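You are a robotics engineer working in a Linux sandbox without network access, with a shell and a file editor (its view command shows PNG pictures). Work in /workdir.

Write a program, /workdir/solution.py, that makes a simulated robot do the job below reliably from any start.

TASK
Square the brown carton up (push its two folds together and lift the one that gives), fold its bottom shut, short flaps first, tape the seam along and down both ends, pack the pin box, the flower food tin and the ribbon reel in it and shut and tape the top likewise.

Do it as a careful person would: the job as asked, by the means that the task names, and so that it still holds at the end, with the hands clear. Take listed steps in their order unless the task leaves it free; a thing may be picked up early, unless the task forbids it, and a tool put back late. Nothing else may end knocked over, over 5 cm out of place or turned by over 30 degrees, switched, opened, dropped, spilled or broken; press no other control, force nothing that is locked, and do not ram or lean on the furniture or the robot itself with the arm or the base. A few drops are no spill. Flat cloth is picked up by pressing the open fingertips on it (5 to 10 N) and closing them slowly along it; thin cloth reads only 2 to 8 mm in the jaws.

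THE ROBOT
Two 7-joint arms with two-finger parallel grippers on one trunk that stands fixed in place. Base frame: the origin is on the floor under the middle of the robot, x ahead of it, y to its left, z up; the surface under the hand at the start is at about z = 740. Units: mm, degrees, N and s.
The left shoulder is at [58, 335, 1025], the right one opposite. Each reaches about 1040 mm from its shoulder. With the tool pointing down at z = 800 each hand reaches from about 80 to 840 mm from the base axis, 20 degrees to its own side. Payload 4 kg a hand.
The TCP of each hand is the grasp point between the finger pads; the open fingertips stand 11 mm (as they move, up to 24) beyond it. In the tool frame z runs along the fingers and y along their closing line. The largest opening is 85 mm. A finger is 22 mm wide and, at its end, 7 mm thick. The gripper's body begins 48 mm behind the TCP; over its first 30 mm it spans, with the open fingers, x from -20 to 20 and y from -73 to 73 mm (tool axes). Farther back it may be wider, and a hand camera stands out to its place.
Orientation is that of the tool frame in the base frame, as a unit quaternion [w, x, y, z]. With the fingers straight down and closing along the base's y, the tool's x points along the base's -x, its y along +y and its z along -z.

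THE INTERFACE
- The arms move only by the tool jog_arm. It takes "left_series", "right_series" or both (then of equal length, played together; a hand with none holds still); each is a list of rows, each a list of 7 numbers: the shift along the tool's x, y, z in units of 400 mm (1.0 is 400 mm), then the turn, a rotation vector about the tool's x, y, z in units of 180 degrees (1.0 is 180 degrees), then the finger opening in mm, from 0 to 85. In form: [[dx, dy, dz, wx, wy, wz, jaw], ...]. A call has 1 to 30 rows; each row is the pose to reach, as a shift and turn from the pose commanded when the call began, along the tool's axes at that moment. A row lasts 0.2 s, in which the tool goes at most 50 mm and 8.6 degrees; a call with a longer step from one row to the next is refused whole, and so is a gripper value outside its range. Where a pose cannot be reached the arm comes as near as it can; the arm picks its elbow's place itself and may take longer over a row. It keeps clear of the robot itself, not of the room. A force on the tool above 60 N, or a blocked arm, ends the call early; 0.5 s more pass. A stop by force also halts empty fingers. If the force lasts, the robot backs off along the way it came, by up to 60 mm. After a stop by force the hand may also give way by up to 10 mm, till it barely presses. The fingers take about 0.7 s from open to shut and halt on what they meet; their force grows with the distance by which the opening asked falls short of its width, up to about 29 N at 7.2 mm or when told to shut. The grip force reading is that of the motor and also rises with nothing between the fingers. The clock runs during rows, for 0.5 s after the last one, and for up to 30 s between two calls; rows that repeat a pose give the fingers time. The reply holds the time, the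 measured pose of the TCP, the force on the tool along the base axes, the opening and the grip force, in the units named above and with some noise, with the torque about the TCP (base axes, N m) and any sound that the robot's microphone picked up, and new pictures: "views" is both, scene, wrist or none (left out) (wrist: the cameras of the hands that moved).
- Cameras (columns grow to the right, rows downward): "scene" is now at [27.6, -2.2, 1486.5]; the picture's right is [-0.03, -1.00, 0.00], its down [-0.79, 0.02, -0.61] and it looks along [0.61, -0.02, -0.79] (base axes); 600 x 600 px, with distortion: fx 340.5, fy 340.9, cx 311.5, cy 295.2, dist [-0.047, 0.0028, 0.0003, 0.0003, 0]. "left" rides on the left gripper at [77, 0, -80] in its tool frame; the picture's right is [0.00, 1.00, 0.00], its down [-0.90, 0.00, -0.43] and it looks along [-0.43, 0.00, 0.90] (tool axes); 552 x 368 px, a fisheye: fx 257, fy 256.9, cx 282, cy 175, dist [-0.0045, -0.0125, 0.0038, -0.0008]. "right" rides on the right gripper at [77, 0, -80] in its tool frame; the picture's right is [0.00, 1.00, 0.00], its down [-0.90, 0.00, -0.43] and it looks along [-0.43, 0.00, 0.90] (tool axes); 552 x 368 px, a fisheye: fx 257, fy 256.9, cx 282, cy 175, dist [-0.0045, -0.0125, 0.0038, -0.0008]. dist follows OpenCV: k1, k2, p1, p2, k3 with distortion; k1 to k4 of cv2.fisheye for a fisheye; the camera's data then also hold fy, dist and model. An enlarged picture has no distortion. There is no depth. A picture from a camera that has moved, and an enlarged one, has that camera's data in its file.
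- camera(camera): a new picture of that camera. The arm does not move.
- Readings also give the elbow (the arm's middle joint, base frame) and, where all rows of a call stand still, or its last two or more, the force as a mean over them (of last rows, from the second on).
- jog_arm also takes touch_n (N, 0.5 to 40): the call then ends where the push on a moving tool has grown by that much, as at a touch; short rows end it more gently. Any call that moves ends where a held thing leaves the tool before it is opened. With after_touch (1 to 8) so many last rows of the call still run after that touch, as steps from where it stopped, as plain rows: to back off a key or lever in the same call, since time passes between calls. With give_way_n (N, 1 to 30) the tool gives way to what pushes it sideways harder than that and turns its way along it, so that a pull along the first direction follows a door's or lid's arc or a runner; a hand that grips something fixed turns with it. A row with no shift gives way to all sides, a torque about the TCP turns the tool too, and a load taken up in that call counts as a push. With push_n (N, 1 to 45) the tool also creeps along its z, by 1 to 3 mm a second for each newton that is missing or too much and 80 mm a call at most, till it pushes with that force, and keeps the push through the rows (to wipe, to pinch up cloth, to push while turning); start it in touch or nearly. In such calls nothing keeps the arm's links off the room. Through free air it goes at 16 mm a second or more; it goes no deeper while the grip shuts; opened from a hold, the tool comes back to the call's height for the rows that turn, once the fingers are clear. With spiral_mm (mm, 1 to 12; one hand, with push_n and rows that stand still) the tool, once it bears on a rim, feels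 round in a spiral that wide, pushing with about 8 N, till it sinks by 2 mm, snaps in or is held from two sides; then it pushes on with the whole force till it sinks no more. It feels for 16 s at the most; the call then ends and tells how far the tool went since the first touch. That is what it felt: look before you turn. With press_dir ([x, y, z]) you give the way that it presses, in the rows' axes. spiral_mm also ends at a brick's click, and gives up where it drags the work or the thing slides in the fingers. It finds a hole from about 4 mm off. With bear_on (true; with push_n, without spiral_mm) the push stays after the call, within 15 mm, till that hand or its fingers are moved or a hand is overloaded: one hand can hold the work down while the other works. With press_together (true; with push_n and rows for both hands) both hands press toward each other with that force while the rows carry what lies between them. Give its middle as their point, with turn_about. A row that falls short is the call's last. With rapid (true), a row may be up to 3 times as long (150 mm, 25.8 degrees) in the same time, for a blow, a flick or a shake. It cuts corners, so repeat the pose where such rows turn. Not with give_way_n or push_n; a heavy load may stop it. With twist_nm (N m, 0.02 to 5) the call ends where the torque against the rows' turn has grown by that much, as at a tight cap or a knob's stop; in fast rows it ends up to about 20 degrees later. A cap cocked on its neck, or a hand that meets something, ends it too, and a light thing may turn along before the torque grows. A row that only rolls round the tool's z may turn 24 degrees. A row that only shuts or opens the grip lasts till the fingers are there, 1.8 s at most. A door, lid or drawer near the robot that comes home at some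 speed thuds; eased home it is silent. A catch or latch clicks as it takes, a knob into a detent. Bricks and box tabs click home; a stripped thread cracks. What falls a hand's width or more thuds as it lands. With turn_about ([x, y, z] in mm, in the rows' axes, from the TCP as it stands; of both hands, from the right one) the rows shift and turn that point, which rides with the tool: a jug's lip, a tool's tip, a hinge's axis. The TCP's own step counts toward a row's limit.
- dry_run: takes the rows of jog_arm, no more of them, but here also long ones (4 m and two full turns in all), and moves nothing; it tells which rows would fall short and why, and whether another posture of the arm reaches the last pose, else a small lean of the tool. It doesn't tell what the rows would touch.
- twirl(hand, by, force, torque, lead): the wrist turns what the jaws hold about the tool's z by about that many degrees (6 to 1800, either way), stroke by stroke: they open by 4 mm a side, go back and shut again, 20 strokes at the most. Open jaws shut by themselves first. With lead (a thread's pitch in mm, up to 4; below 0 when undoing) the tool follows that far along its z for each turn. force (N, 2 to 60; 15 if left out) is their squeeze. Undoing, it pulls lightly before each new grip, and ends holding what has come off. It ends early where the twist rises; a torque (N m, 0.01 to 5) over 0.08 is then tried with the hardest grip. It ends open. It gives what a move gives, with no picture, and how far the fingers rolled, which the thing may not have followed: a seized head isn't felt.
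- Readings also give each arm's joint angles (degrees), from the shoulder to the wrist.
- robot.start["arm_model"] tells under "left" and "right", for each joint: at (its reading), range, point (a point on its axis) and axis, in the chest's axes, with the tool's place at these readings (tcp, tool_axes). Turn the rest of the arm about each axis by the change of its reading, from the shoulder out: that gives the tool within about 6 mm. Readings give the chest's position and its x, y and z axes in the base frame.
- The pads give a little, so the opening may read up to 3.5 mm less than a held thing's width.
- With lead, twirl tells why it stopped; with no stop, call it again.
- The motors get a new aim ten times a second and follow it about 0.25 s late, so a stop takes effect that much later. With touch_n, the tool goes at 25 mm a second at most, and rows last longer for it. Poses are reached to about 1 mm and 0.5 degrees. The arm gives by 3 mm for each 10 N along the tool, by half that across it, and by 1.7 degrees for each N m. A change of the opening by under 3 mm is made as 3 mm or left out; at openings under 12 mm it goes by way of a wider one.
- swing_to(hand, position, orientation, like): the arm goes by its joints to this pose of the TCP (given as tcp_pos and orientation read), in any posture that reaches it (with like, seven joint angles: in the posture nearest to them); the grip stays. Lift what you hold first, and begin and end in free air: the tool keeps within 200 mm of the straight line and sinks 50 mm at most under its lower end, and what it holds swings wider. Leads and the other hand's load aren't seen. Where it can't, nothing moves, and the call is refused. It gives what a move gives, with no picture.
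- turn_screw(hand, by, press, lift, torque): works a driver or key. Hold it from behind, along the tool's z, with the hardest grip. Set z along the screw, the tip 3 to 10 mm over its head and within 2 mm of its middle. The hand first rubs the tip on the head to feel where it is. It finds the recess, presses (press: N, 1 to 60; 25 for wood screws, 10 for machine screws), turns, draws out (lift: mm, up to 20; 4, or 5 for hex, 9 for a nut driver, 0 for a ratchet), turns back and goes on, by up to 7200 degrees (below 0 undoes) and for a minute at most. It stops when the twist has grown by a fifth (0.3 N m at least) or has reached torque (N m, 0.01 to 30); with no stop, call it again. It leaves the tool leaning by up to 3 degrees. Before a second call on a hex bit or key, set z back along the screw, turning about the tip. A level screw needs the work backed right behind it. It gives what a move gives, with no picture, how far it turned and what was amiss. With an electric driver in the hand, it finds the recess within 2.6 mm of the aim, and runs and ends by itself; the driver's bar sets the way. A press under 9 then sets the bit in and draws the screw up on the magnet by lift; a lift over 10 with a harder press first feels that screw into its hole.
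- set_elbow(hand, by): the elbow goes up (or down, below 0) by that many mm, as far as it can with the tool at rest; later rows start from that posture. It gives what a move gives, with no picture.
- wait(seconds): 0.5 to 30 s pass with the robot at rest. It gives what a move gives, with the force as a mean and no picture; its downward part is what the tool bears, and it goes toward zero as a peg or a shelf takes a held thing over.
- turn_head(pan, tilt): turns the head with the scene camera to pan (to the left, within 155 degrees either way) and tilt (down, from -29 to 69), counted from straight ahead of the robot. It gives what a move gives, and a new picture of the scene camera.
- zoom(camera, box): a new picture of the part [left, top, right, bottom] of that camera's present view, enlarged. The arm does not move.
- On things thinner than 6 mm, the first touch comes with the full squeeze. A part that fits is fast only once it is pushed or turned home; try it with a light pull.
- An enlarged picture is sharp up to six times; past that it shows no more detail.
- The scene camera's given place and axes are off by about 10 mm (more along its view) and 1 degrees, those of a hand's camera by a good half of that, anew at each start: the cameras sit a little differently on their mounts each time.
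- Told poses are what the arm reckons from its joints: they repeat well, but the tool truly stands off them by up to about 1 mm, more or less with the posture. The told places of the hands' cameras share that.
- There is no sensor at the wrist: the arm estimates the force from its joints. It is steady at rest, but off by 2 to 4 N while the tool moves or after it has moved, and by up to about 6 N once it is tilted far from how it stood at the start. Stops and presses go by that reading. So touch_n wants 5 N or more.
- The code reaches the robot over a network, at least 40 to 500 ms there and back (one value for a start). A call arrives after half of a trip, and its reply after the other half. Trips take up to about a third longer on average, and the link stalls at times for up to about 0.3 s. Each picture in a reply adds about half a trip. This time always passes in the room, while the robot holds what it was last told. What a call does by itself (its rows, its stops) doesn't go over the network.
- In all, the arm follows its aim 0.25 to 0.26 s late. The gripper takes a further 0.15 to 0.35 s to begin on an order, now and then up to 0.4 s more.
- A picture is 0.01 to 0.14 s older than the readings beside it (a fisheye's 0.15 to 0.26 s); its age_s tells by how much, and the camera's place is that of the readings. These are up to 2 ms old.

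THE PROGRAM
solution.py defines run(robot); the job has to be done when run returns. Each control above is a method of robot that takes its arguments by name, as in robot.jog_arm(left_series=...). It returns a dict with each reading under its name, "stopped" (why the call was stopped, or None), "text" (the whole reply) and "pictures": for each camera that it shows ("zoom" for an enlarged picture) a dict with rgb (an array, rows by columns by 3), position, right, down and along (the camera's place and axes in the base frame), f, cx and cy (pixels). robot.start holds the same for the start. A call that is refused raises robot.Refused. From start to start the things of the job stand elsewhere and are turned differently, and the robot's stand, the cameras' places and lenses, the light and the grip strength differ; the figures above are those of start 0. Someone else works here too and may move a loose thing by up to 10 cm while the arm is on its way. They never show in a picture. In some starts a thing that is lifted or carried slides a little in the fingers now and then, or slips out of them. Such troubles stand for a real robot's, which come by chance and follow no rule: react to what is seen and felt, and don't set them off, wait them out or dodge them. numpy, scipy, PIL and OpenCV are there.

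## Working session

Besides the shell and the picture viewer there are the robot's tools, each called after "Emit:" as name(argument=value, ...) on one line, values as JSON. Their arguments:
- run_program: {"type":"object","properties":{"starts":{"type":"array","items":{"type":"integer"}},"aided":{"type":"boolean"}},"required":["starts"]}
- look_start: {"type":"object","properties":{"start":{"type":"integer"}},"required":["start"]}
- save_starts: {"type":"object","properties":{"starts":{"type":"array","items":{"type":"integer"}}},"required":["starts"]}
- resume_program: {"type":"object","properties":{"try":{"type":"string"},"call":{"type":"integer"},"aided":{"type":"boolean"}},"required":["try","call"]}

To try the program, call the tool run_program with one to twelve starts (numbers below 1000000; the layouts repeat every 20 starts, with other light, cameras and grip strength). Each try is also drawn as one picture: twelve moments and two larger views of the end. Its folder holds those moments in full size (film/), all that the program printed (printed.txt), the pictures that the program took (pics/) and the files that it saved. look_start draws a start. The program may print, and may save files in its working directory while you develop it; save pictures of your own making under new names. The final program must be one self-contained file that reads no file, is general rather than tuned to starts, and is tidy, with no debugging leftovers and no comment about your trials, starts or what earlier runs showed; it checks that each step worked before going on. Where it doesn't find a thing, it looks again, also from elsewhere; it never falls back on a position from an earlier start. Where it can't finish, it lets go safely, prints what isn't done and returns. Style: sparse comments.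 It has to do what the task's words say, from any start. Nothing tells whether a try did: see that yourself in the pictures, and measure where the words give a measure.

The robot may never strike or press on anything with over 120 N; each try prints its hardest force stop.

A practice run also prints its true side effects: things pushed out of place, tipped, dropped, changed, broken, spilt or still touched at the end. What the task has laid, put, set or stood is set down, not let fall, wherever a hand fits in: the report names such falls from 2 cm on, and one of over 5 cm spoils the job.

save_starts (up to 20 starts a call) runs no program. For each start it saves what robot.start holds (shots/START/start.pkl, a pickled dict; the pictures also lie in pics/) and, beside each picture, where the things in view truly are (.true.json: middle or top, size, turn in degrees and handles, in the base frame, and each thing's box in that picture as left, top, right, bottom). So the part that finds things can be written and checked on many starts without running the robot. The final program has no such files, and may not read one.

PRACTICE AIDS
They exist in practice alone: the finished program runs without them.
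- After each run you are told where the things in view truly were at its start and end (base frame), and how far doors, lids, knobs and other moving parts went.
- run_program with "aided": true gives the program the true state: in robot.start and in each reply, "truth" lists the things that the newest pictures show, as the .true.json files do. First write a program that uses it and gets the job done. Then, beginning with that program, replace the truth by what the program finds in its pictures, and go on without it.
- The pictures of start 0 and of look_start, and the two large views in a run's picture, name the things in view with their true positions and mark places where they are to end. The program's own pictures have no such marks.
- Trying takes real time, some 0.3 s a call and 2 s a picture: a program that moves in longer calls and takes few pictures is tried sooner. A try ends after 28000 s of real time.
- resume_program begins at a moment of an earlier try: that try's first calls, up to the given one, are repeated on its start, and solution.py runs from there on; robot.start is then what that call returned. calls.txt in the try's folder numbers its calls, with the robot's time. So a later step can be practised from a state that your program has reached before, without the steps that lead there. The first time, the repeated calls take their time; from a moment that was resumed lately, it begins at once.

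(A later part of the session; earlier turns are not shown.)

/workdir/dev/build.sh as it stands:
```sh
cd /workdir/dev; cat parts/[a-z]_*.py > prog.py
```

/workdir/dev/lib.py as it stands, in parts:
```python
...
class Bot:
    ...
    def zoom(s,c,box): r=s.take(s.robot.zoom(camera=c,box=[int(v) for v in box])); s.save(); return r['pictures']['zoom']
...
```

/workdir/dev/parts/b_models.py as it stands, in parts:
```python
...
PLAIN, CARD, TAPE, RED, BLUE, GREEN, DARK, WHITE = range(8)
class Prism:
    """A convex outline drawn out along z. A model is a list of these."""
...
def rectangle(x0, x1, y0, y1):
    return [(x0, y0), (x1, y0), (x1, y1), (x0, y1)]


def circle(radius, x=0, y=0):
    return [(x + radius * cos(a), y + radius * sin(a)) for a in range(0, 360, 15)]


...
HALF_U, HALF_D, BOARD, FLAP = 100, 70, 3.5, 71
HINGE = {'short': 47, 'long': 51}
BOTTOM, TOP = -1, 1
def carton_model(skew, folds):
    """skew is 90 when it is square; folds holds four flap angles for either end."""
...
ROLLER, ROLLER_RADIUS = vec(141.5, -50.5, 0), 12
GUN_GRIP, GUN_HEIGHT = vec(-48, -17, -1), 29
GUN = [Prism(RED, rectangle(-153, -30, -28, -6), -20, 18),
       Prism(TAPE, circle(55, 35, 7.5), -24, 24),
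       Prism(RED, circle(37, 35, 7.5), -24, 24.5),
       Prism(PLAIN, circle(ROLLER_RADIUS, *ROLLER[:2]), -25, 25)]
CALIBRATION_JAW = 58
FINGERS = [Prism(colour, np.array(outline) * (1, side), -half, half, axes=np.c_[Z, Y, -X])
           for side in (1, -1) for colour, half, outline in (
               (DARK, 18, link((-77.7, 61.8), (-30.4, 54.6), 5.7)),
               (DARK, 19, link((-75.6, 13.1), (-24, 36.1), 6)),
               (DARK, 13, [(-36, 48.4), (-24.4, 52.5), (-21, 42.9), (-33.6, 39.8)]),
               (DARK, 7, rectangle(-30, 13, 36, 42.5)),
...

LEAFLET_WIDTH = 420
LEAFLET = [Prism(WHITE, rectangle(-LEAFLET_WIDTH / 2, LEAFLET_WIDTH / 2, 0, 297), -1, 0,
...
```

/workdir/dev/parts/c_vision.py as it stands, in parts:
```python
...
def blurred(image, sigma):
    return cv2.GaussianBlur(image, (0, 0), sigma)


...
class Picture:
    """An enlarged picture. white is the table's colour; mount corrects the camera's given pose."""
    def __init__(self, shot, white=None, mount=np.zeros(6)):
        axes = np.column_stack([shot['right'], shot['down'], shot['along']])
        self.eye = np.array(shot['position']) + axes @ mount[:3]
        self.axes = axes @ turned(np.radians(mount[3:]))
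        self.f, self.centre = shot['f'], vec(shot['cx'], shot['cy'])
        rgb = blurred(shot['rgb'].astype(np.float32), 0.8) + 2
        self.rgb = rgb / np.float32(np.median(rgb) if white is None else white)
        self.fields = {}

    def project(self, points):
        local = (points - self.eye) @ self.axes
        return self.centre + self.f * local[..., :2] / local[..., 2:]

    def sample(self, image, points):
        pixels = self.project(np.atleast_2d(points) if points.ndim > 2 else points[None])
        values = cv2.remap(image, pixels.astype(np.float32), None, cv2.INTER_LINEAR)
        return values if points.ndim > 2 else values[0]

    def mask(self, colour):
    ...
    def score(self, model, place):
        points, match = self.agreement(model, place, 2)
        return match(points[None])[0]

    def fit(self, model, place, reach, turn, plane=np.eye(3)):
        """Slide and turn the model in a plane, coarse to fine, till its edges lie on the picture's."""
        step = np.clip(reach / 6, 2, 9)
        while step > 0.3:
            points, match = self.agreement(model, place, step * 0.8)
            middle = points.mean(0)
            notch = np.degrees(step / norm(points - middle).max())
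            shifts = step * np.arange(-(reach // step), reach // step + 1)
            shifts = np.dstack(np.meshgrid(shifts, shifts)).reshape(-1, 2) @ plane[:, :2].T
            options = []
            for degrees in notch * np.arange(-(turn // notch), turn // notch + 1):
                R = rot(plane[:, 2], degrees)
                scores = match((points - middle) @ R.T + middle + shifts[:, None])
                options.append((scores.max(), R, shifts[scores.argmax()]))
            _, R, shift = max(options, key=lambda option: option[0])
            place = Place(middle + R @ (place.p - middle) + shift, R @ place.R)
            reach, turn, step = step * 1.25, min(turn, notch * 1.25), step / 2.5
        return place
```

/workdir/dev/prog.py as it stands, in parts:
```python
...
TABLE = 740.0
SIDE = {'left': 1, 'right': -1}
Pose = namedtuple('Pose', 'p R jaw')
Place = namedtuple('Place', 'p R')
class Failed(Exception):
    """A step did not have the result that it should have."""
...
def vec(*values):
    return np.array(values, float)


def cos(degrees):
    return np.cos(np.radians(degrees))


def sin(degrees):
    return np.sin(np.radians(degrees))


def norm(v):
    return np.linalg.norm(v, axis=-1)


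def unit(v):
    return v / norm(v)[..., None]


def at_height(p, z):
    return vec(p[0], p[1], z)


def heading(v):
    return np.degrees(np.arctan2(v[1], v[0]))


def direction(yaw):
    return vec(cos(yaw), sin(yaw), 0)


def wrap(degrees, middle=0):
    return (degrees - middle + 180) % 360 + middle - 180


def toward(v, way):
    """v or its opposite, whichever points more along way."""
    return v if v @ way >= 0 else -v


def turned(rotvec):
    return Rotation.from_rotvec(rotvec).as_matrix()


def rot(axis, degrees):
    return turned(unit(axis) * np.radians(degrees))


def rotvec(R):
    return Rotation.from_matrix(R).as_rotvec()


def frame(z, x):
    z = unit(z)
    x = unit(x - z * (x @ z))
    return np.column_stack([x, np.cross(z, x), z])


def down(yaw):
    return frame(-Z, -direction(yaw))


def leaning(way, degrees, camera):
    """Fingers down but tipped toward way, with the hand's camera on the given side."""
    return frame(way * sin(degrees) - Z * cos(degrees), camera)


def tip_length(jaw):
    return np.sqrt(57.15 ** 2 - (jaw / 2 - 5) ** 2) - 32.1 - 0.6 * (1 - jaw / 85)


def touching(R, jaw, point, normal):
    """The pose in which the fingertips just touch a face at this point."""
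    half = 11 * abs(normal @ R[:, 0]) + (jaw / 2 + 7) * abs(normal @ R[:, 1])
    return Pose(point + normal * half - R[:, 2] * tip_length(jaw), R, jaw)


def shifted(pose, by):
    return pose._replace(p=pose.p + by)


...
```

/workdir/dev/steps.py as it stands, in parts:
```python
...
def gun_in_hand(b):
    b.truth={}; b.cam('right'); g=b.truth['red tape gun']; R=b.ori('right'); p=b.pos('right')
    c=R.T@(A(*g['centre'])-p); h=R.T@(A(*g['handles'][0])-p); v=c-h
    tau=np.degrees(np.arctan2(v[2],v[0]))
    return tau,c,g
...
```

View /workdir/m.png

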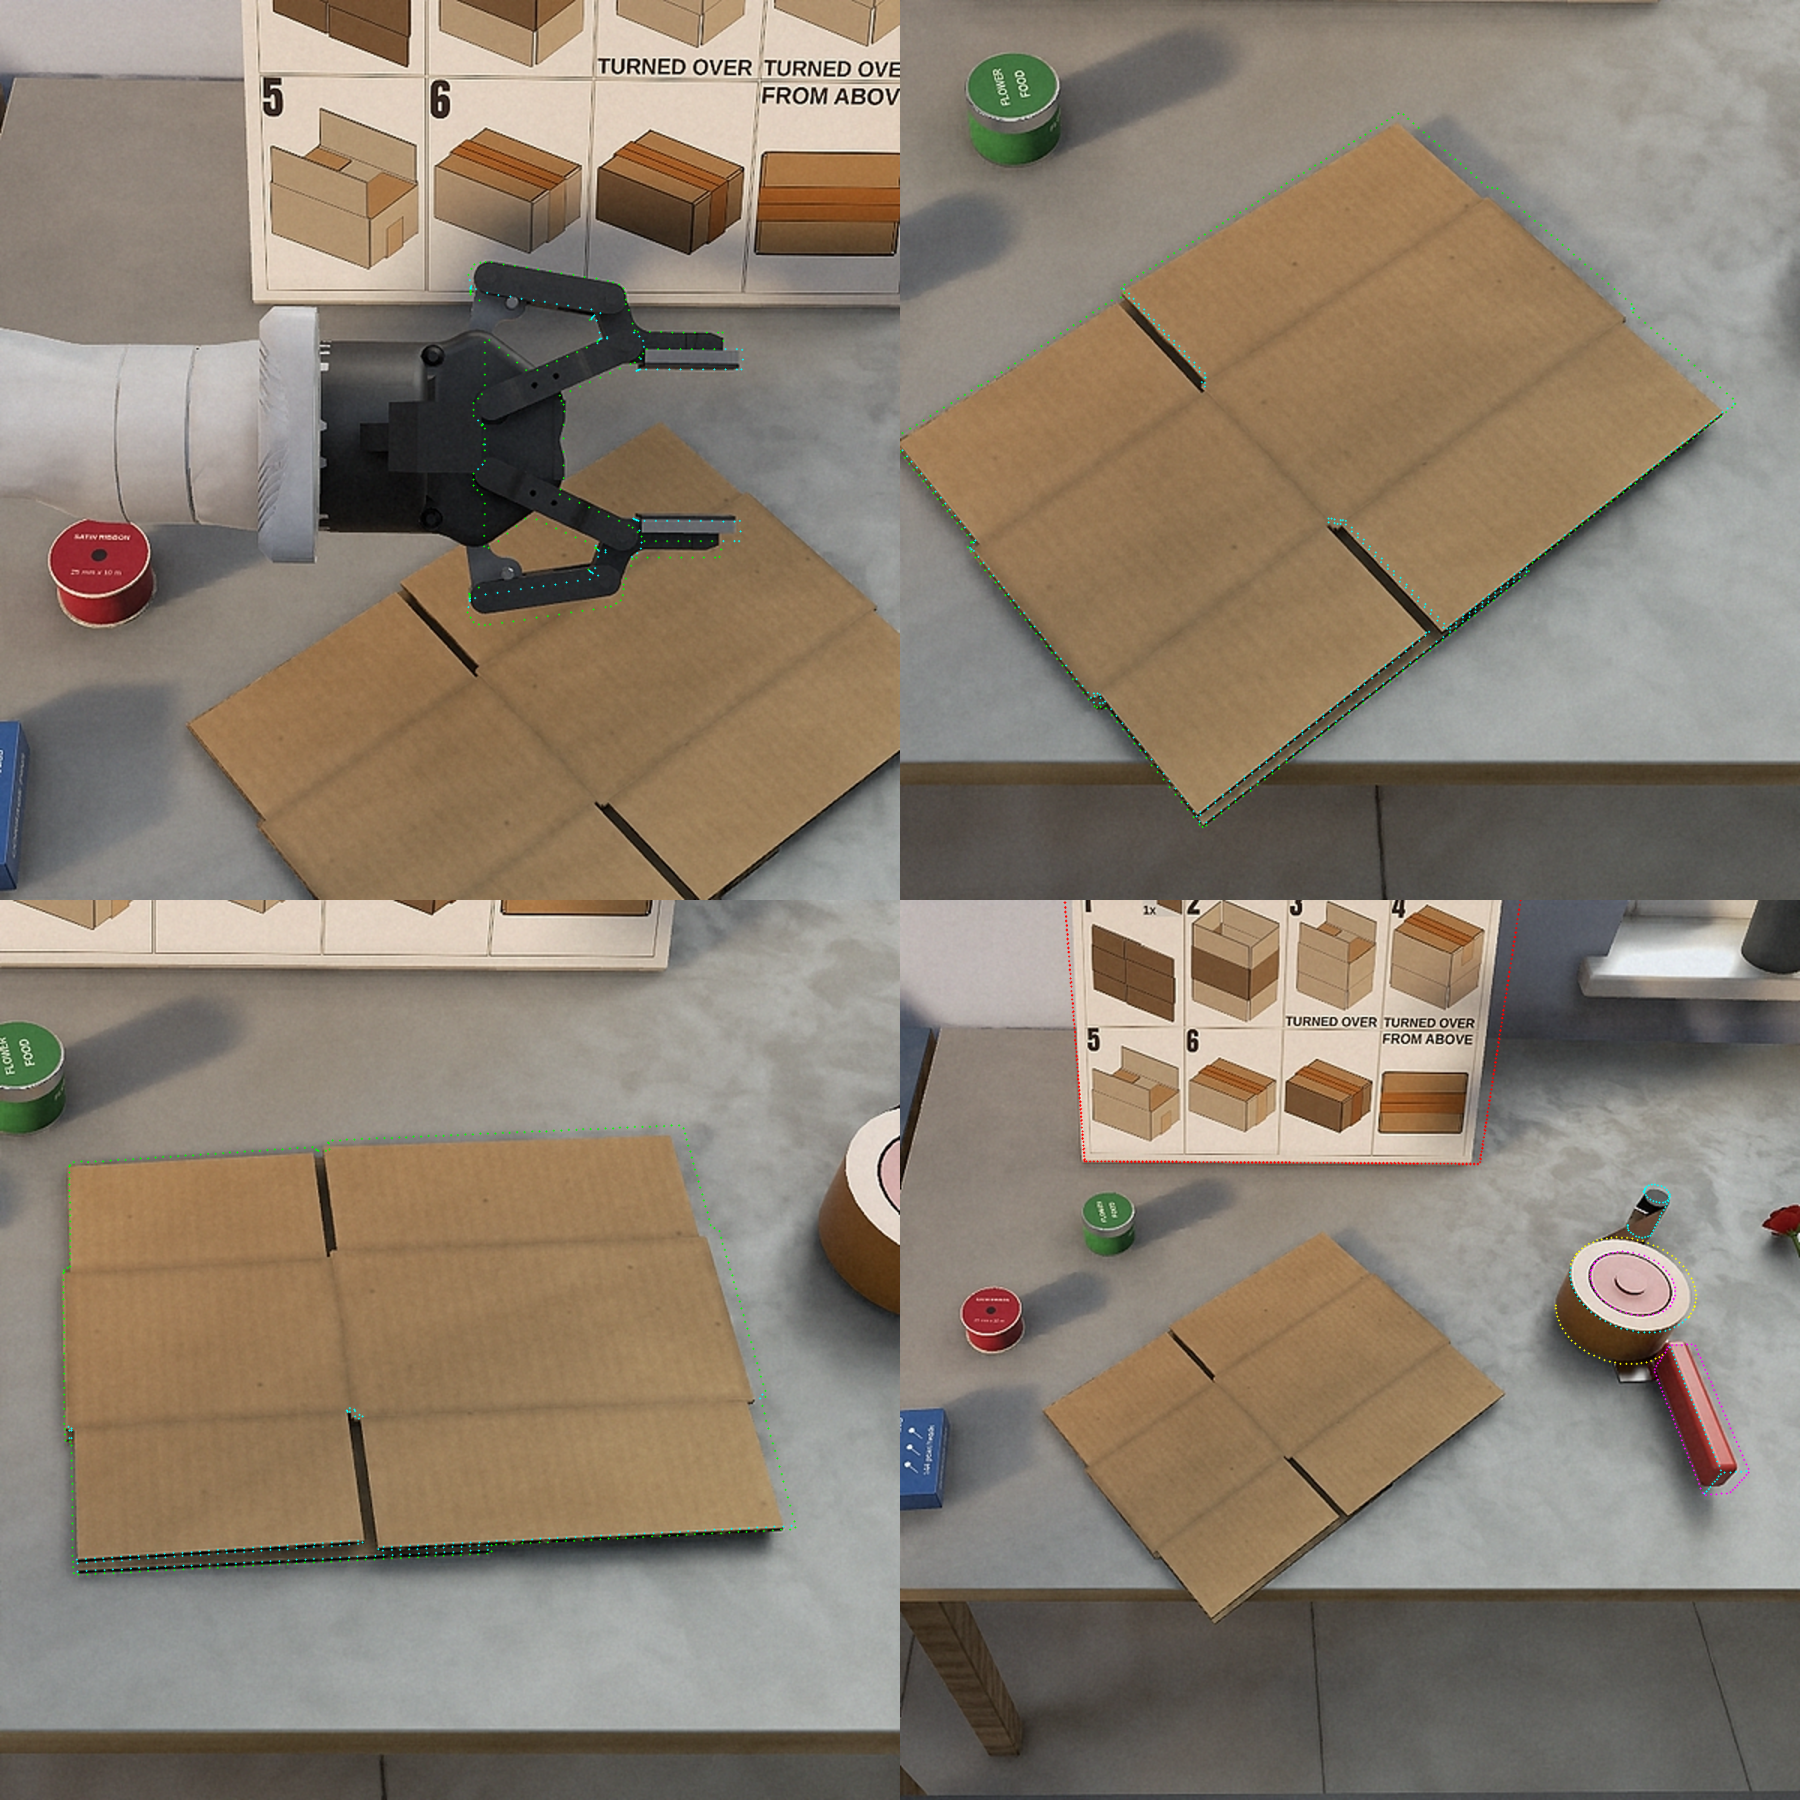

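```bash
cd /workdir/dev/parts; python3 - <<'E'
import re
s=open('b_models.py').read()
s=s[:s.index('LEAFLET_WIDTH = 420')]+'''class Thing:
    """Something on the table. discs are (x, y, radius) in its own axes and cover its footprint."""

    def __init__(self, name, colour, model, height, discs, symmetry):
        self.name, self.colour, self.model, self.symmetry = name, colour, model, symmetry
        self.height, self.discs = height, np.array(discs, float)
        self.place = Place(vec(0, 0, TABLE + height / 2), np.eye(3))
        self.packed = False

    def middle(self):
        return self.place.p

    def radius(self):
        return (norm(self.discs[:, :2]) + self.discs[:, 2]).max()

    def posts(self):
        """Upright cylinders (x, y, radius, top) that the hands have to keep clear of."""
        feet = self.place.p + self.discs[:, :2] @ self.place.R[:, :2].T
        return np.c_[feet[:, :2], self.discs[:, 2], np.full(len(feet), TABLE + self.height)]


class Carton(Thing):
    def __init__(self):
        super().__init__('carton', CARD, None, 2 * (HALF_D + BOARD), [], 180)
        self.skew, self.folds = 2, {BOTTOM: [0] * 4, TOP: [0] * 4}
        self.reshape()

    def reshape(self):
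        self.model = carton_model(self.skew, self.folds)

    def middle(self):
        return self.place.p + self.place.R @ vec(cos(self.skew), 0, sin(self.skew) - 1) * HALF_D

    def radius(self):
        return 165 + 45 * cos(self.skew)

    def posts(self):
        rim = [(u, 0, d) for u in np.linspace(-HALF_U, HALF_U, 21) for d in (-HALF_D, 0, HALF_D)]
        feet = self.place.p + np.array(rim) @ self.place.R.T
        return np.c_[feet[:, :2], np.full((len(feet), 2), (8, self.place.p[2] + HINGE['long'] + FLAP))]

    def seam(self):
        """The way along the seam toward the robot."""
        return toward(self.place.R[:, 0], -X)


def tape_gun():
    discs = [(35, 7.5, 55), (105, -35, 28), (141, -50, 14)] + [(x, -17, 14) for x in range(-140, -20, 20)]
    return Thing('tape gun', RED, GUN, 2 * GUN_HEIGHT, discs, 360)


def leaflet():
    sheet = Prism(WHITE, rectangle(-210, 210, 0, 282), -1, 0, -Z * 132, frame(Z * sin(20) - X * cos(20), -Y))
    return Thing('leaflet', WHITE, [sheet], 264, [(10, y, 10) for y in range(-200, 201, 20)], 360)


def goods():
    """Each thing to pack, its width in the jaws, and how it goes in.

    It is lowered and then slid along the seam, to stations counted from the carton's middle away from the
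    robot. The hand's camera faces the same way (1) or back (-1), and the wrist leans toward it.
    """
    Stowing = namedtuple('Stowing', 'width lower slide facing leans')
    box = [Prism(BLUE, rectangle(-40, 40, -25, 25), -14, 14)]
    reel = [Prism(RED, circle(26.5), -15, 15)]
    tin = [Prism(GREEN, circle(26), -20, 20)]
    return {Thing('pin box', BLUE, box, 28, [(-17, 0, 32), (17, 0, 32)], 180): Stowing(50, -50, -59, 1, (15, 22)),
            Thing('ribbon reel', RED, reel, 30, [(0, 0, 27)], 0): Stowing(54, 64, 72, -1, (22, 28)),
            Thing('flower food tin', GREEN, tin, 40, [(0, 0, 26)], 0): Stowing(52, 12, 12, 1, (-12, -25))}


TABLE_EDGE = [Prism(CARD, rectangle(0, 2, -400, 400), -30, 0)]


def gaps(points, posts):
    """Distance from each point to each post."""
    aside = norm(points[..., None, :2] - posts[:, :2]) - posts[:, 2]
    return np.hypot(np.maximum(aside, 0), np.maximum(points[..., None, 2] - posts[:, 3], 0))


def clearance(pose, posts):
    half = pose.jaw / 2
    balls = np.array([ball for s in (1, -1) for ball in (
        (0, s * (half + 5), 12, 11), (0, s * (half + 7), -8, 11), (0, s * (half + 22), -30, 15),
        (0, s * 56, -72, 17), (55, s * 25, -143, 27))] + [
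        (79, 0, -92, 23), (-35, 0, -98, 22), (0, 0, -90, 40), (0, 0, -160, 47), (0, 0, -235, 47), (0, 0, -310, 50)])
    return (gaps(pose.p + balls[:, :3] @ pose.R.T, posts) - balls[:, 3:]).min()


def stretch(hand, pose):
    """The share of the arm's length that the pose takes."""
    return norm(pose.p - pose.R[:, 2] * 310 - vec(58, SIDE[hand] * 335, 1025)) / 725


'''
open('b_models.py','w').write(s)
s=open('c_vision.py').read()
s=s.replace('''        pixels = self.project(np.atleast_2d(points) if points.ndim > 2 else points[None])
        values = cv2.remap(image, pixels.astype(np.float32), None, cv2.INTER_LINEAR)
        return values if points.ndim > 2 else values[0]
''','''        """The image's values at rows of points."""
        return cv2.remap(image, self.project(points).astype(np.float32), None, cv2.INTER_LINEAR)
''')
s=s.replace("def fit(self, model, place, reach, turn, plane=np.eye(3)):","def fit(self, model, place, reach, turn, plane=np.eye(3), finest=0.3):").replace("while step > 0.3:","while step > finest:")
s=s.rstrip('\n')+'''

    def best(self, model, places):
        return max(places, key=lambda place: self.score(model, place))

    def search(self, thing):
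        """The likeliest place of a thing anywhere in the picture, lying as it did."""
        middle, radius = thing.middle(), thing.radius()
        grid = np.stack(np.meshgrid(np.arange(280, 900, 5.), np.arange(-750, 450, 5.), middle[2]), -1)[:, :, 0]
        mask = self.sample(self.mask(thing.colour), grid)
        size = radius / 15 if thing.colour == CARD else 4
        blobs = blurred(mask, size) - blurred(mask, 2 * size)
        peaks = np.flatnonzero(blobs == ndimage.maximum_filter(blobs, 15))
        places = []
        for seed in grid.reshape(-1, 3)[peaks[np.argsort(-blobs.flat[peaks])[:4]]]:
            for yaw in range(0, max(thing.symmetry, 1), 60):
                R = rot(Z, yaw)
                start = Place(seed + R @ (thing.place.p - middle), R @ thing.place.R)
                places.append(self.fit(thing.model, start, min(radius * 0.7, 110), min(thing.symmetry, 33), finest=2))
        return self.fit(thing.model, self.best(thing.model, places), 8, min(thing.symmetry, 4))

    def share(self, colour, points):
        return self.sample(self.mask(colour), np.array([points])).mean()


class Eyes:
    def __init__(self, robot):
        self.robot = robot
        self.scene = robot.turn_head(pan=-10, tilt=50)['pictures']['scene']
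        self.white, self.mount = None, np.zeros(6)

    def shot(self, centre, radius):
        view = centre - self.scene['position']
        depth = view @ self.scene['along']
        size = self.scene['rgb'].shape[0]
        half = np.clip(self.scene['f'] * radius * norm(view) / depth ** 2, size / 12, size / 2)
        middle = vec(self.scene['cx'], self.scene['cy'])
        middle += self.scene['f'] * vec(view @ self.scene['right'], view @ self.scene['down']) / depth
        corner = np.clip(middle - half, 0, size - 2 * half).astype(int)
        box = [*corner.tolist(), *(corner + int(2 * half)).tolist()]
        return self.robot.zoom(camera='scene', box=box)['pictures']['zoom']

    def look(self, centre, radius):
        return Picture(self.shot(centre, radius), self.white, self.mount)

    def look_from(self, hand):
        return Picture(self.robot.zoom(camera=hand, box=[112, 5, 452, 345])['pictures']['zoom'], self.white)

    def overview(self):
        """The whole work place; the commonest colour on the table sets the white."""
        shot = self.shot(vec(560, -130, TABLE + 60), 480)
        grid = np.stack(np.meshgrid(np.arange(430, 720, 4.), np.arange(-620, 260, 4.), TABLE), -1)[:, :, 0]
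        picture = Picture(shot, 1, self.mount)
        colours = picture.sample(picture.rgb, grid).reshape(-1, 3)
        tints = colours / colours.sum(1, keepdims=True)
        near = np.ones(len(tints), bool)
        for spread in (0.05, 0.03, 0.02):
            near = norm(tints - np.median(tints[near], 0)) < spread
        self.white = np.median(colours[near], 0)
        return Picture(shot, self.white, self.mount)

    def calibrate(self, views):
        """Correct the scene camera's pose by pictures of the fingers at known poses. Returns the misfit in mm."""
        for reach, turn in ((50, 4), (12, 2), (4, 1)):
            marks = []
            for shot, poses in views:
                picture = Picture(shot, None, self.mount)
                for pose in poses:
                    seen = picture.fit(FINGERS, Place(pose.p, pose.R), reach, turn, frame(pose.p - picture.eye, Y))
                    ray = unit(seen.p - 35 * seen.R[:, 2] - picture.eye) @ picture.axes
                    marks.append((ray, pose.p - 35 * pose.R[:, 2]))
            rays, points = map(np.array, zip(*marks))
            axes = np.column_stack([self.scene[key] for key in ('right', 'down', 'along')])

            def misfit(mount):
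                local = ((points - self.scene['position']) @ axes - mount[:3]) @ turned(np.radians(mount[3:]))
                return np.cross(local, rays)

            self.mount = least_squares(lambda mount: np.r_[misfit(mount).ravel(), mount / (25, 25, 40, 2, 2, 2)],
                                       self.mount, loss='soft_l1').x
        return np.sort(norm(misfit(self.mount)))[-2]


'''
open('c_vision.py','w').write(s)
E
cat > d_arms.py <<'E'
# ---------------------------------------------------------------- moving the arms

def between(a, b, share):
    return Pose(a.p + (b.p - a.p) * share, a.R @ turned(rotvec(a.R.T @ b.R) * share), a.jaw + (b.jaw - a.jaw) * share)


def tilt_and_yaw(hand, R):
    """The yaw is counted within the range of that hand's last joint."""
    axis = np.cross(R[:, 2], Z)
    tilt = axis * np.arccos(np.clip(-R[2, 2], -1, 1)) / max(norm(axis), 1e-9)
    return tilt, wrap(heading(-turned(-tilt) @ R[:, 0]), SIDE[hand] * 145)


class Arms:
    """Takes the hands through poses in the base frame. Ways are given as {hand: [poses]}."""

    def __init__(self, robot):
        self.robot, self.reply = robot, robot.start
        self.aim = {hand: self.pose(hand)._replace(jaw=85) for hand in SIDE}
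        self.carrying = set()
        self.heard = []

    def pose(self, hand):
        R = Rotation.from_quat(np.roll(self.reply[hand + '_orientation'], -1)).as_matrix()
        return Pose(np.array(self.reply[hand + '_tcp_pos']), R, self.reply[hand + '_gripper_width'])

    def force(self, hand):
        return np.array(self.reply[hand + '_contact_force'])

    def moment(self, hand):
        return np.array(self.reply[hand + '_moment'])

    def forget_aims(self):
        self.aim = {hand: self.pose(hand)._replace(jaw=aim.jaw) for hand, aim in self.aim.items()}

    def row(self, hand, pose):
        aim = self.aim[hand]
        return [*map(float, (pose.p - aim.p) @ aim.R / 400), *map(float, rotvec(aim.R.T @ pose.R) / np.pi),
                float(np.clip(pose.jaw, 0, 85))]

    def play(self, rows, **options):
        """Returns True if a touch ended it."""
        while True:
            count = min(30, *map(len, rows.values()))
            self.reply = self.robot.jog_arm(**options, **{
                hand + '_series': [self.row(hand, pose) for pose in poses[:count]] for hand, poses in rows.items()})
            text, stopped = self.reply['text'], self.reply['stopped']
            self.heard += re.findall(r'\w+', ' '.join(re.findall(r'heard: (.*)', text)))
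            if stopped and (row := re.search(r'row (\d+)', stopped)):
                count = min(count, int(row[1]))
            self.aim.update({hand: poses[count - 1] for hand, poses in rows.items()})
            misses = [(norm(self.aim[hand].p - self.pose(hand).p),
                       np.degrees(norm(rotvec(self.aim[hand].R.T @ self.pose(hand).R)))) for hand in rows]
            if stopped or 'out of reach' in text:
                self.forget_aims()
            if stopped and 'left the tool' in stopped:
                if any(f'{hand} hand' in stopped for hand in self.carrying):
                    raise Failed('it slipped out of the fingers')
                rows = {hand: [between(self.aim[hand], poses[count - 1], 0.5)] + poses[count - 1:]
                        for hand, poses in rows.items()}
                continue
            if stopped and 'touch_n' in options and 'as was asked' in stopped:
                return True
            if stopped:
                raise Failed(stopped)
            if 'out of reach' in text and any(far > 20 or askew > 10 for far, askew in misses):
                raise Failed('a pose is out of reach')
            rows = {hand: poses[count:] for hand, poses in rows.items()}
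            if not all(rows.values()):
                return False
            if 'out of reach' in text:
                rows = {hand: [between(self.aim[hand], poses[0], k) for k in (1 / 3, 2 / 3)] + poses
                        for hand, poses in rows.items()}

    def move(self, ways, step=40, turn=8, hold=0, **options):
        """Straight from pose to pose, at most step mm and turn degrees a row; hold rows let the force settle."""
        rows = {hand: [self.aim[hand]] for hand in ways}
        for i in range(max(map(len, ways.values()))):
            legs = {hand: (rows[hand][-1], way[min(i, len(way) - 1)]) for hand, way in ways.items()}
            count = max(int(max(norm(b.p - a.p) / step, np.degrees(norm(rotvec(a.R.T @ b.R))) / turn) * 0.999) + 1
                        for a, b in legs.values())
            for hand, (a, b) in legs.items():
                rows[hand] += [between(a, b, k / count) for k in range(1, count + 1)]
        return self.play({hand: poses[1:] + poses[-1:] * hold for hand, poses in rows.items()}, **options)

    def together(self, stages, **options):
        """stages is a list of {hand: pose}."""
        return self.move({hand: [stage[hand] for stage in stages] for hand in stages[0]}, **options)

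    def fly(self, goals, **options):
        """Through free air, turning each hand the way round that its wrist allows."""
        ways, count = {}, 1
        for hand, goal in goals.items():
            ways[hand] = start, end = self.aim[hand], goal
            (tilt0, yaw0), (tilt1, yaw1) = tilt_and_yaw(hand, start.R), tilt_and_yaw(hand, end.R)
            turn = np.hypot(np.degrees(norm(tilt1 - tilt0)), yaw1 - yaw0)
            count = max(count, int(max(norm(end.p - start.p) / 45, turn / 7.6)) + 1)
        for hand, (start, end) in ways.items():
            (tilt0, yaw0), (tilt1, yaw1) = tilt_and_yaw(hand, start.R), tilt_and_yaw(hand, end.R)
            ways[hand] = [Pose(start.p + (end.p - start.p) * k,
                               turned(tilt0 + (tilt1 - tilt0) * k) @ down(yaw0 + (yaw1 - yaw0) * k), end.jaw)
                          for k in np.arange(1, count + 1) / count]
        self.move(ways, step=48, turn=8.3, **options)

    def shift(self, shifts, **options):
        return self.move({hand: [shifted(self.aim[hand], by)] for hand, by in shifts.items()}, **options)

    def grip(self, hand, jaw):
        self.play({hand: [self.aim[hand]._replace(jaw=jaw)]})
        return self.pose(hand).jaw


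E
cat > e_plan.py <<'E'
# ---------------------------------------------------------------- planning

FLAT_HALF = vec(HALF_U + HALF_D, HINGE['long'] + FLAP)


def excess(value, low, high):
    return np.maximum(0, np.maximum(low - value, value - high))


def overlap(x, y, yaw, half, posts):
    """How deep the posts stand in a rectangle at each of these places, weighted by their last column."""
    dx, dy = posts[:, 0] - x[..., None], posts[:, 1] - y[..., None]
    c, s = cos(yaw)[..., None], sin(yaw)[..., None]
    u, h = abs(dx * c + dy * s) - half[0], abs(dy * c - dx * s) - half[1]
    distance = np.hypot(np.maximum(u, 0), np.maximum(h, 0)) + np.minimum(np.maximum(u, h), 0)
    return (np.maximum(posts[:, 2] - distance, 0) * posts[:, 3]).max(-1)


def drag_route(middle, yaw, obstacles, edge):
    """Places (x, y, yaw) by which the flat carton gets to lie across the robot with room at both folds.

    obstacles holds groups of weighted posts. The route is empty if the carton lies well enough.
    """
    def crowding(x, y, yaw, half):
        return sum(overlap(x, y, yaw, half, posts) for posts in obstacles)

    def badness(x, y, yaw):
        return (8 * excess(wrap(yaw, -90), -97, -83) + 2 * excess(x, max(470, edge + 110), 590)
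                + excess(y, -215, -70) + 3 * crowding(x, y, yaw, vec(FLAT_HALF[0] + 50, 62))
                + crowding(x, y, yaw, FLAT_HALF + 5))

    axes = middle[0] + 12 * np.arange(-18, 19), middle[1] + 12 * np.arange(-20, 21), yaw + 5 * np.arange(-36, 36)
    x, y, yaws = np.meshgrid(*axes, indexing='ij')
    final = badness(x, y, yaws)
    toll = 0.15 * crowding(x, y, yaws, FLAT_HALF + 10) + 0.3 * excess(x, edge + 85, 720)
    toll[[0, -1]] = toll[:, [0, -1]] = 1e6
    steps = np.stack(np.meshgrid(*[(-1, 0, 1)] * 3, indexing='ij'), -1)
    cost = final
    for _ in range(60):
        cost = np.minimum(final, toll + ndimage.grey_erosion(cost, structure=-norm(steps), mode='wrap'))
    route = [np.array((18, 20, 36))]
    while cost[tuple(route[-1] % cost.shape)] < final[tuple(route[-1] % cost.shape)] and len(route) < 70:
        options = [(cost[tuple((route[-1] + step) % cost.shape)] + norm(step), tuple(step))
                   for step in steps.reshape(-1, 3) if step.any()]
        route.append(route[-1] + min(options)[1])
    if final[18, 20, 36] - final[tuple(route[-1] % cost.shape)] < 40:
        return []
    return (route - route[0]) * vec(12, 12, 5) + vec(*middle[:2], yaw)


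def work_spot(posts, edge, foot):
    """Where the carton can be turned and taped: clear of the table's edge, the leaflet and loose things."""
    spots = np.stack(np.meshgrid(np.arange(470, 590, 5.), np.arange(-190, -85, 5.), TABLE), -1).reshape(-1, 3)
    cost = (3 * excess(spots[:, 0], edge + 116, foot - 209) + 0.15 * norm(spots - vec(510, -135, TABLE))
            + np.maximum(0, 175 - gaps(spots, posts).min(1)))
    return spots[cost.argmin()]


def holding(middle, camera, lean, roll, jaw):
    """The left hand's pose with this point between the pads."""
    R = rot(camera, roll) @ leaning(-camera, lean, camera)
    return Pose(middle - R[:, 2] * 8, R, jaw)


def best_grasp(thing, stowing, posts):
    """The pose in which to take a thing, and its lean."""
    yaws = heading(thing.place.R[:, 0]) + np.arange(0, 360, thing.symmetry or 15)
    options = []
    for yaw in yaws:
        for lean in stowing.leans:
            for roll in (0, -10, 10, -18, 18):
                height = TABLE + GRASP_HEIGHT + 45 * abs(sin(roll))
                pose = holding(at_height(thing.place.p, height), direction(yaw), lean, roll, stowing.width + 22)
                wrist = tilt_and_yaw('left', pose.R)[1]
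                room = min(clearance(shifted(pose, Z * lift), posts) for lift in (0, 40))
                cost = (abs(roll) + 0.3 * abs(lean) + 4 * excess(room, 12, np.inf) + 2 * excess(wrist, 0, 280)
                        + 0.03 * abs(wrist - 90 * (1 + stowing.facing))
                        + 2000 * excess(stretch('left', shifted(pose, Z * 60)), 0.42, 0.95))
                options.append((cost, pose, lean))
    return min(options, key=lambda option: option[0])[1:]


E
sed -i 's/^FLAT_HALF = .*/&\nGRASP_HEIGHT = 20/' e_plan.py
cat > f_job.py <<'E'
# ---------------------------------------------------------------- the job

SEAM_YAW = -170
FOUND = 0.4


class Job:
    def __init__(self, robot):
        self.arms, self.eyes = Arms(robot), Eyes(robot)
        self.carton, self.gun, self.leaflet, self.goods = Carton(), tape_gun(), leaflet(), goods()
        self.edge = self.spot = None
        self.put_back = {}
        self.gun_in_hand = None

    # ---- looking

    def loose(self):
        return [self.gun] + [thing for thing in self.goods if not thing.packed]

    def park(self):
        self.arms.fly({hand: Pose(vec(430, -60 + side * 400, 1060), down(side * 180), self.arms.aim[hand].jaw)
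                       for hand, side in SIDE.items()})

    def calibrate(self):
        eye, views = np.array(self.eyes.scene['position']), []
        for x, z in ((440, 1100), (580, 880), (400, 880)):
            goals = {}
            for hand, side in SIDE.items():
                p = vec(x, -110 + side * 150, z)
                back = unit(eye - p)
                goals[hand] = Pose(p, frame(np.cross(back, np.cross(-side * Y, back)), back), CALIBRATION_JAW)
            self.arms.fly(goals, hold=2)
            views.append((self.eyes.shot(vec(x, -110, z), 270), [self.arms.pose(hand) for hand in SIDE]))
        if self.eyes.calibrate(views) > 2.5:
            raise Failed('the camera does not agree with the hands')

    def survey(self):
        self.park()
        picture = self.eyes.overview()
        line = picture.fit(TABLE_EDGE, Place(vec(370, -130, TABLE), np.eye(3)), 130, 8)
        self.edge = line.p[0] - (line.p[1] + 130) * line.R[0, 1] / line.R[1, 1]
        starts = [Place(vec(x, y, self.leaflet.place.p[2]), np.eye(3)) for x in (700, 830) for y in (-250, -50)]
        self.leaflet.place = picture.best(self.leaflet.model, [
            picture.fit(self.leaflet.model, start, 110, 20, finest=1) for start in starts])
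        for thing in [self.carton] + self.loose():
            self.find(thing, picture)

    def find(self, thing, picture):
        """Search the overview for a thing and, failing that, the hands' views of the table."""
        for hand, y in ((None, 0), ('left', 120), ('left', -130), ('right', -420)):
            if hand:
                self.arms.fly({hand: Pose(vec(520, y, 1150), down(SIDE[hand] * 180), 85)})
                picture = self.eyes.look_from(hand)
                self.park()
            place = picture.search(thing)
            if picture.score(thing.model, place) > FOUND:
                thing.place = place
                self.locate(thing)
                return
        raise Failed(f'the {thing.name} is not to be seen')

    def locate(self, thing):
        """Measure a thing's place anew; it may have been moved. Returns the picture."""
        for _ in range(3):
            before = thing.middle()
            picture = self.eyes.look(before, thing.radius() + 50)
            place = picture.best(thing.model, [picture.fit(thing.model, thing.place, reach, min(turn, thing.symmetry))
                                               for reach, turn in ((14, 5), (110, 35))])
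            if picture.score(thing.model, place) < FOUND:
                break
            thing.place = place
            if norm(thing.middle() - before) < 45:
                if thing is self.carton and thing.skew < 10:
                    self.tell_ends(picture)
                return picture
        raise Failed(f'the {thing.name} is not where it was')

    def tell_ends(self, picture):
        """The slots between the upper flaps of the flat carton lie off its middle, toward the short wall."""
        carton = self.carton
        slots = np.array([(HALF_D - HALF_U, end * h, 4) for end in (BOTTOM, TOP) for h in range(60, 115, 5)])
        shade = picture.rgb.sum(2)
        lines = [np.array([carton.middle() + (slots + X * k) @ (R @ carton.place.R).T for k in range(-5, 6)])
                 for R in (np.eye(3), rot(Z, 180))]
        this_way, other_way = (np.ptp(np.log(picture.sample(shade, line) + 0.01).mean(1)) for line in lines)
        if other_way > this_way:
            carton.place = Place(carton.place.p + carton.place.R[:, 0] * 2 * HALF_D, rot(Z, 180) @ carton.place.R)

    def measure_skew(self, picture, angles):
        carton = self.carton
        fits = {}
        for skew in angles:
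            model = carton_model(skew, carton.folds)
            place = picture.fit(model, carton.place, 10, 2, finest=0.7)
            fits[skew] = picture.score(model, place), place
        carton.skew = max(fits, key=lambda skew: fits[skew][0])
        carton.place = fits[carton.skew][1]
        carton.reshape()

    def measure_folds(self, picture, end, flaps):
        carton = self.carton
        for i in flaps:
            scores = {}
            for carton.folds[end][i] in range(0, 100, 3):
                scores[carton.folds[end][i]] = picture.score(carton_model(carton.skew, carton.folds), carton.place)
            carton.folds[end][i] = max(scores, key=scores.get)
        carton.reshape()
        carton.place = picture.fit(carton.model, carton.place, 5, 2)
        return [carton.folds[end][i] for i in flaps]

    def approach(self, thing, hover):
        """Bring the hands over a thing and look again from there."""
        for _ in range(3):
            before = thing.place
            self.arms.fly(hover())
            self.locate(thing)
            if norm(thing.place.p - before.p) + 100 * norm(rotvec(before.R.T @ thing.place.R)) < 15:
                return
            self.arms.shift({hand: Z * 60 for hand in hover()})
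        raise Failed(f'the {thing.name} does not stay in place')

    def stand_by(self, **yaws):
        """Both hands beside and above the carton, pointing down, at these yaws or as they are."""
        middle = at_height(self.carton.middle(), max(self.carton.place.p[2] + 150, 960))
        self.arms.fly({hand: Pose(middle + Y * side * 270,
                                  down(yaws.get(hand, tilt_and_yaw(hand, self.arms.aim[hand].R)[1])),
                                  self.arms.aim[hand].jaw) for hand, side in SIDE.items()})

    # ---- squaring up

    def arrange(self):
        """Drag the flat carton under two fingertips till its folds face the hands."""
        for _ in range(7):
            middle, yaw = self.carton.middle(), heading(self.carton.place.R[:, 0])
            obstacles = [np.c_[thing.posts()[:, :3], np.full(len(thing.discs), weight)] for thing, weight in (
                (self.leaflet, 6), (self.gun, 2), *((thing, 1) for thing in self.goods))]
            route = drag_route(middle, yaw, obstacles, self.edge)
            if not len(route):
                return
            self.drag(route[np.maximum.accumulate(abs(route[:, 2] - yaw)) <= 60])
            self.park()
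            picture = self.eyes.overview()
            self.locate(self.carton)
            for thing in self.loose():
                thing.place = picture.fit(thing.model, thing.place, 70, min(thing.symmetry, 25))

    def drag(self, route):
        def spots(stage, bearing):
            u, h = 135 * cos(bearing), 92 * sin(bearing)
            return {hand: vec(*stage[:2], TABLE + np.interp(side * u, (-HALF_U - HALF_D, -30), (7, 12)))
                    + rot(Z, stage[2]) @ vec(u, h, 0) * side for hand, side in SIDE.items()}

        def merit(bearing):
            pairs = np.array([list(spots(stage, bearing).values()) for stage in route])
            return (pairs[:, 0, 1] - pairs[:, 1, 1]).min() - 4 * excess(pairs[..., 0], self.edge + 30, 680).max()

        def hands(stage, lift):
            return {hand: touching(leaning(-Y * SIDE[hand], 12, Y * SIDE[hand]), 0, spot + Z * lift, Z)
                    for hand, spot in spots(stage, bearing).items()}

        bearing = max(range(0, 360, 10), key=merit)
        before = self.carton.middle()
        self.stand_by(left=270, right=-270)
        self.arms.fly(hands(route[0], 70))
        self.locate(self.carton)
        if norm(self.carton.middle() - before) > 20:
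            return
        self.arms.together([hands(route[0], 6)])
        self.arms.together([hands(route[0], -4)], step=4, hold=1)
        route[1:-1] = (route[:-2] + route[1:-1] + route[2:]) / 3
        self.arms.together([hands(stage, -4) for stage in route[1:]], step=14, hold=1)
        self.arms.together([hands(route[-1], 120)])
        R = rot(Z, route[-1][2])
        self.carton.place = Place(vec(*route[-1][:2], self.carton.place.p[2]) - R[:, 0] * HALF_D, R)

    def at_fold(self, side, along, height, lean):
        """A hand with the inner edges of its fingertips at a line across the lying carton."""
        p, R = self.carton.place
        outward = -side * R[:, 0]
        hand = leaning(-outward, lean, outward)
        return Pose(at_height(p, TABLE + height) + R[:, 0] * along - hand @ vec(-11, 0, tip_length(70)), hand, 70)

    def opening(self, skew):
        """The hands at the folds as the carton opens, pressing less the further it is open."""
        press = np.interp(skew, (10, 20, 30, 45, 90), (18, 13, 9, 6, 4))
        lean = np.interp(skew, (25, 75), (8, 27))
        behind = HALF_U + np.interp(skew, (10, 60, 90), (0, 2, 4))
        height = BOARD + 2 * HALF_D * sin(skew) - np.interp(skew, (30, 75), (0, 12))
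        return {'left': self.at_fold(1, press - behind, 22 * sin(lean) + 0.7, lean),
                'right': self.at_fold(-1, HALF_U + 2 * HALF_D * cos(skew) + 4 * sin(skew) - press, height, 15)}

    def push_folds(self, rise):
        """Push the folds together and lift the right one. Returns whether it gave."""
        arms, carton = self.arms, self.carton

        def hands(press, lift):
            return {'left': self.at_fold(1, press - HALF_U, 3.3 + lift, 8),
                    'right': self.at_fold(-1, HALF_U + 2 * HALF_D * cos(carton.skew) - press,
                                          2 * HALF_D * sin(carton.skew) + rise + lift, 15)}

        def span():
            left, right = (arms.pose(hand).p + arms.pose(hand).R @ vec(-11, 0, tip_length(70)) for hand in SIDE)
            return norm(left - right)

        self.approach(carton, lambda: hands(-9, 75))
        arms.together([hands(-9, 55)])
        if arms.together([hands(-8, 10)], step=5, touch_n=10):
            raise Failed('something is in the way of the fingers')
        arms.together([hands(-8, 0)], step=5)
        arms.together([hands(18, 0)], step=5, hold=2)
        flat = span()
        lifted = [self.opening(carton.skew + k) for k in (6, 10, 15)]
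        arms.together(lifted, step=3, hold=2)
        if 300 < span() < flat - 2:
            return True
        arms.together(lifted[::-1] + [hands(4, 0), hands(-9, 0), hands(-9, 75)], step=8)
        return False

    def open_up(self):
        arms, carton = self.arms, self.carton
        self.stand_by(left=270, right=-270)
        if not any(self.push_folds(rise) for rise in (4.6, 6.1, 3.1)):
            raise Failed('the folds do not give')
        arms.together([self.opening(skew) for skew in range(carton.skew + 20, 93, 5)], step=8, turn=3, hold=1)
        u = carton.place.R[:, 0]
        arms.move({'right': [shifted(self.opening(skew)['right'], u * 12) for skew in range(80, 29, -10)]}, step=15)
        arms.shift({'right': u * 50 + Z * 130})
        carton.skew = 38
        self.measure_skew(self.eyes.look(carton.middle(), 230), range(2, 66, 3))
        if carton.skew < 25:
            raise Failed('the carton fell flat again')

    def on_corner(self, skew, back=0, sink=0):
        """The right hand with a finger on each wall of the upper right corner."""
        p, R = self.carton.place
        u = R[:, 0]
        corner = at_height(p, TABLE + 3.8 - sink) + u * HALF_U + 2 * HALF_D * (u * cos(skew) + Z * sin(skew))
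        inward = -u * cos(skew / 2) - Z * sin(skew / 2)
        jaw = 2 * (35 * sin(skew / 2) + 3.9 * cos(skew / 2))
        depth = 35 * cos(skew / 2) - 3.9 * sin(skew / 2) - back
        return Pose(corner + inward * (depth - tip_length(jaw)), frame(inward, R[:, 1]), jaw)

    def bend_over(self):
        """The folds spring back, so they are bent well past square and brought back."""
        arms, carton = self.arms, self.carton
        u = carton.place.R[:, 0]
        backstop = self.opening(90)['left']
        if norm(arms.aim['left'].p - backstop.p) > 15:
            self.stand_by(left=270, right=-180)
            arms.fly({'left': shifted(backstop, Z * 90 - u * 15)})
            arms.move({'left': [shifted(backstop, -u * 12), shifted(backstop, -u * 4)]}, step=12)
        arms.fly({'right': shifted(self.on_corner(carton.skew, 55), Z * 70)})
        arms.move({'right': [self.on_corner(carton.skew, 45)]})

        def arc(start, end):
            return [self.on_corner(skew, 0, np.interp(skew, (60, 88, 105, 125), (0, 8, 8, 6)))
                    for skew in np.linspace(start, end, int(abs(end - start) / 3) + 2)]

        arms.move({'right': arc(carton.skew, 90)}, step=8, hold=1)
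        arms.move({'left': [shifted(arms.aim['left'], Z * 10 - u * 15), shifted(arms.aim['left'], Z * 190 - u * 110)]})
        arms.move({'right': arc(90, 139)}, hold=4)
        arms.move({'right': arc(139, 90)}, hold=1)
        arms.move({'right': [self.on_corner(90, 25)]}, step=5)
        arms.move({'right': [self.on_corner(90, 110)]})
        self.stand_by(left=90, right=-90)
        carton.skew = 89
        carton.reshape()
        self.measure_skew(self.locate(carton), (*range(35, 80, 5), *range(80, 98, 2)))

    def square(self):
        if self.carton.skew < 10:
            self.arrange()
        if self.carton.skew < 25:
            self.open_up()
        for _ in range(2):
            self.bend_over()
            if abs(self.carton.skew - 90) < 5:
                return
        if abs(self.carton.skew - 90) > 9:
            raise Failed('the carton does not stay square')

    # ---- turning the carton

    def roll(self, axis, off_middle, carry, rest):
        """Tip the carton a quarter turn away from the robot between both hands, and set it on the work spot.

        axis is the carton's axis that it turns about; carry and rest are heights of its middle.
        """
        arms, carton = self.arms, self.carton
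        half = (HALF_U if axis == 0 else HALF_D) + BOARD + 0.2

        def hands(middle, across, degrees, gap):
            up = rot(across, degrees - 45) @ Z
            grip = middle + rot(across, degrees) @ Z * off_middle
            poses = {}
            for hand, side in SIDE.items():
                R = frame(-side * across * cos(40) - up * sin(40), up)
                poses[hand] = Pose(grip + side * across * (half + gap) - R @ vec(11, 0, tip_length(60)), R, 60)
            return poses

        def across():
            return toward(carton.place.R[:, axis], Y)

        self.spot = work_spot(np.vstack([thing.posts() for thing in self.loose()]), self.edge,
                              self.leaflet.posts()[:, 0].min() - 10)
        self.stand_by(left=90, right=-90)
        self.approach(carton, lambda: hands(carton.place.p + Z * 60, across(), 0, 70))
        start, goal, first = carton.place.p, at_height(self.spot, TABLE + rest), across()
        arms.together([hands(start, first, 0, 25)])
        free = arms.force('left') - arms.force('right')
        arms.together([hands(start, first, 0, -4.5)], step=6, hold=2)
        if (arms.force('left') - arms.force('right') - free) @ first < 5:
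            arms.together([hands(start, first, 0, -7)], step=6, hold=2)
            half -= 2.5
        carry = TABLE + carry
        arms.together([hands(at_height(start, carry), first, 0, -4.5)], step=15)
        arms.together([hands(at_height(start + (goal - start) * k, carry), unit(first + (Y - first) * k), 90 * k, -4.5)
                       for k in (1 / 3, 2 / 3, 1)], step=20, turn=6)
        arms.together([hands(goal + Z * 10, Y, 90, -4.5)], step=15)
        arms.together([hands(goal, Y, 90, -4.5)], step=4, hold=1)
        arms.together([hands(goal, Y, 90, 10)], step=4)
        arms.together([hands(goal, Y, 90, 30), hands(goal + Z * 60, Y, 90, 70)])
        carton.place = Place(goal, rot(Y, 90) @ rot(Z, 90 - heading(first)) @ carton.place.R)
        self.stand_by(left=90, right=-90)
        self.locate(carton)

    def stand_on_top(self):
        if self.carton.place.R[2, 1] > -0.9:
            self.roll(0, 25, 150, HINGE['long'] + FLAP - 0.5)

    def turn_over(self):
        if self.carton.place.R[2, 1] < -0.9:
            self.roll(2, 0, 172, HALF_U + BOARD)
        if self.carton.place.R[2, 1] < 0.9:
            self.roll(2, 0, 130, HINGE['long'] + BOARD / 2)

    def swivel(self, by):
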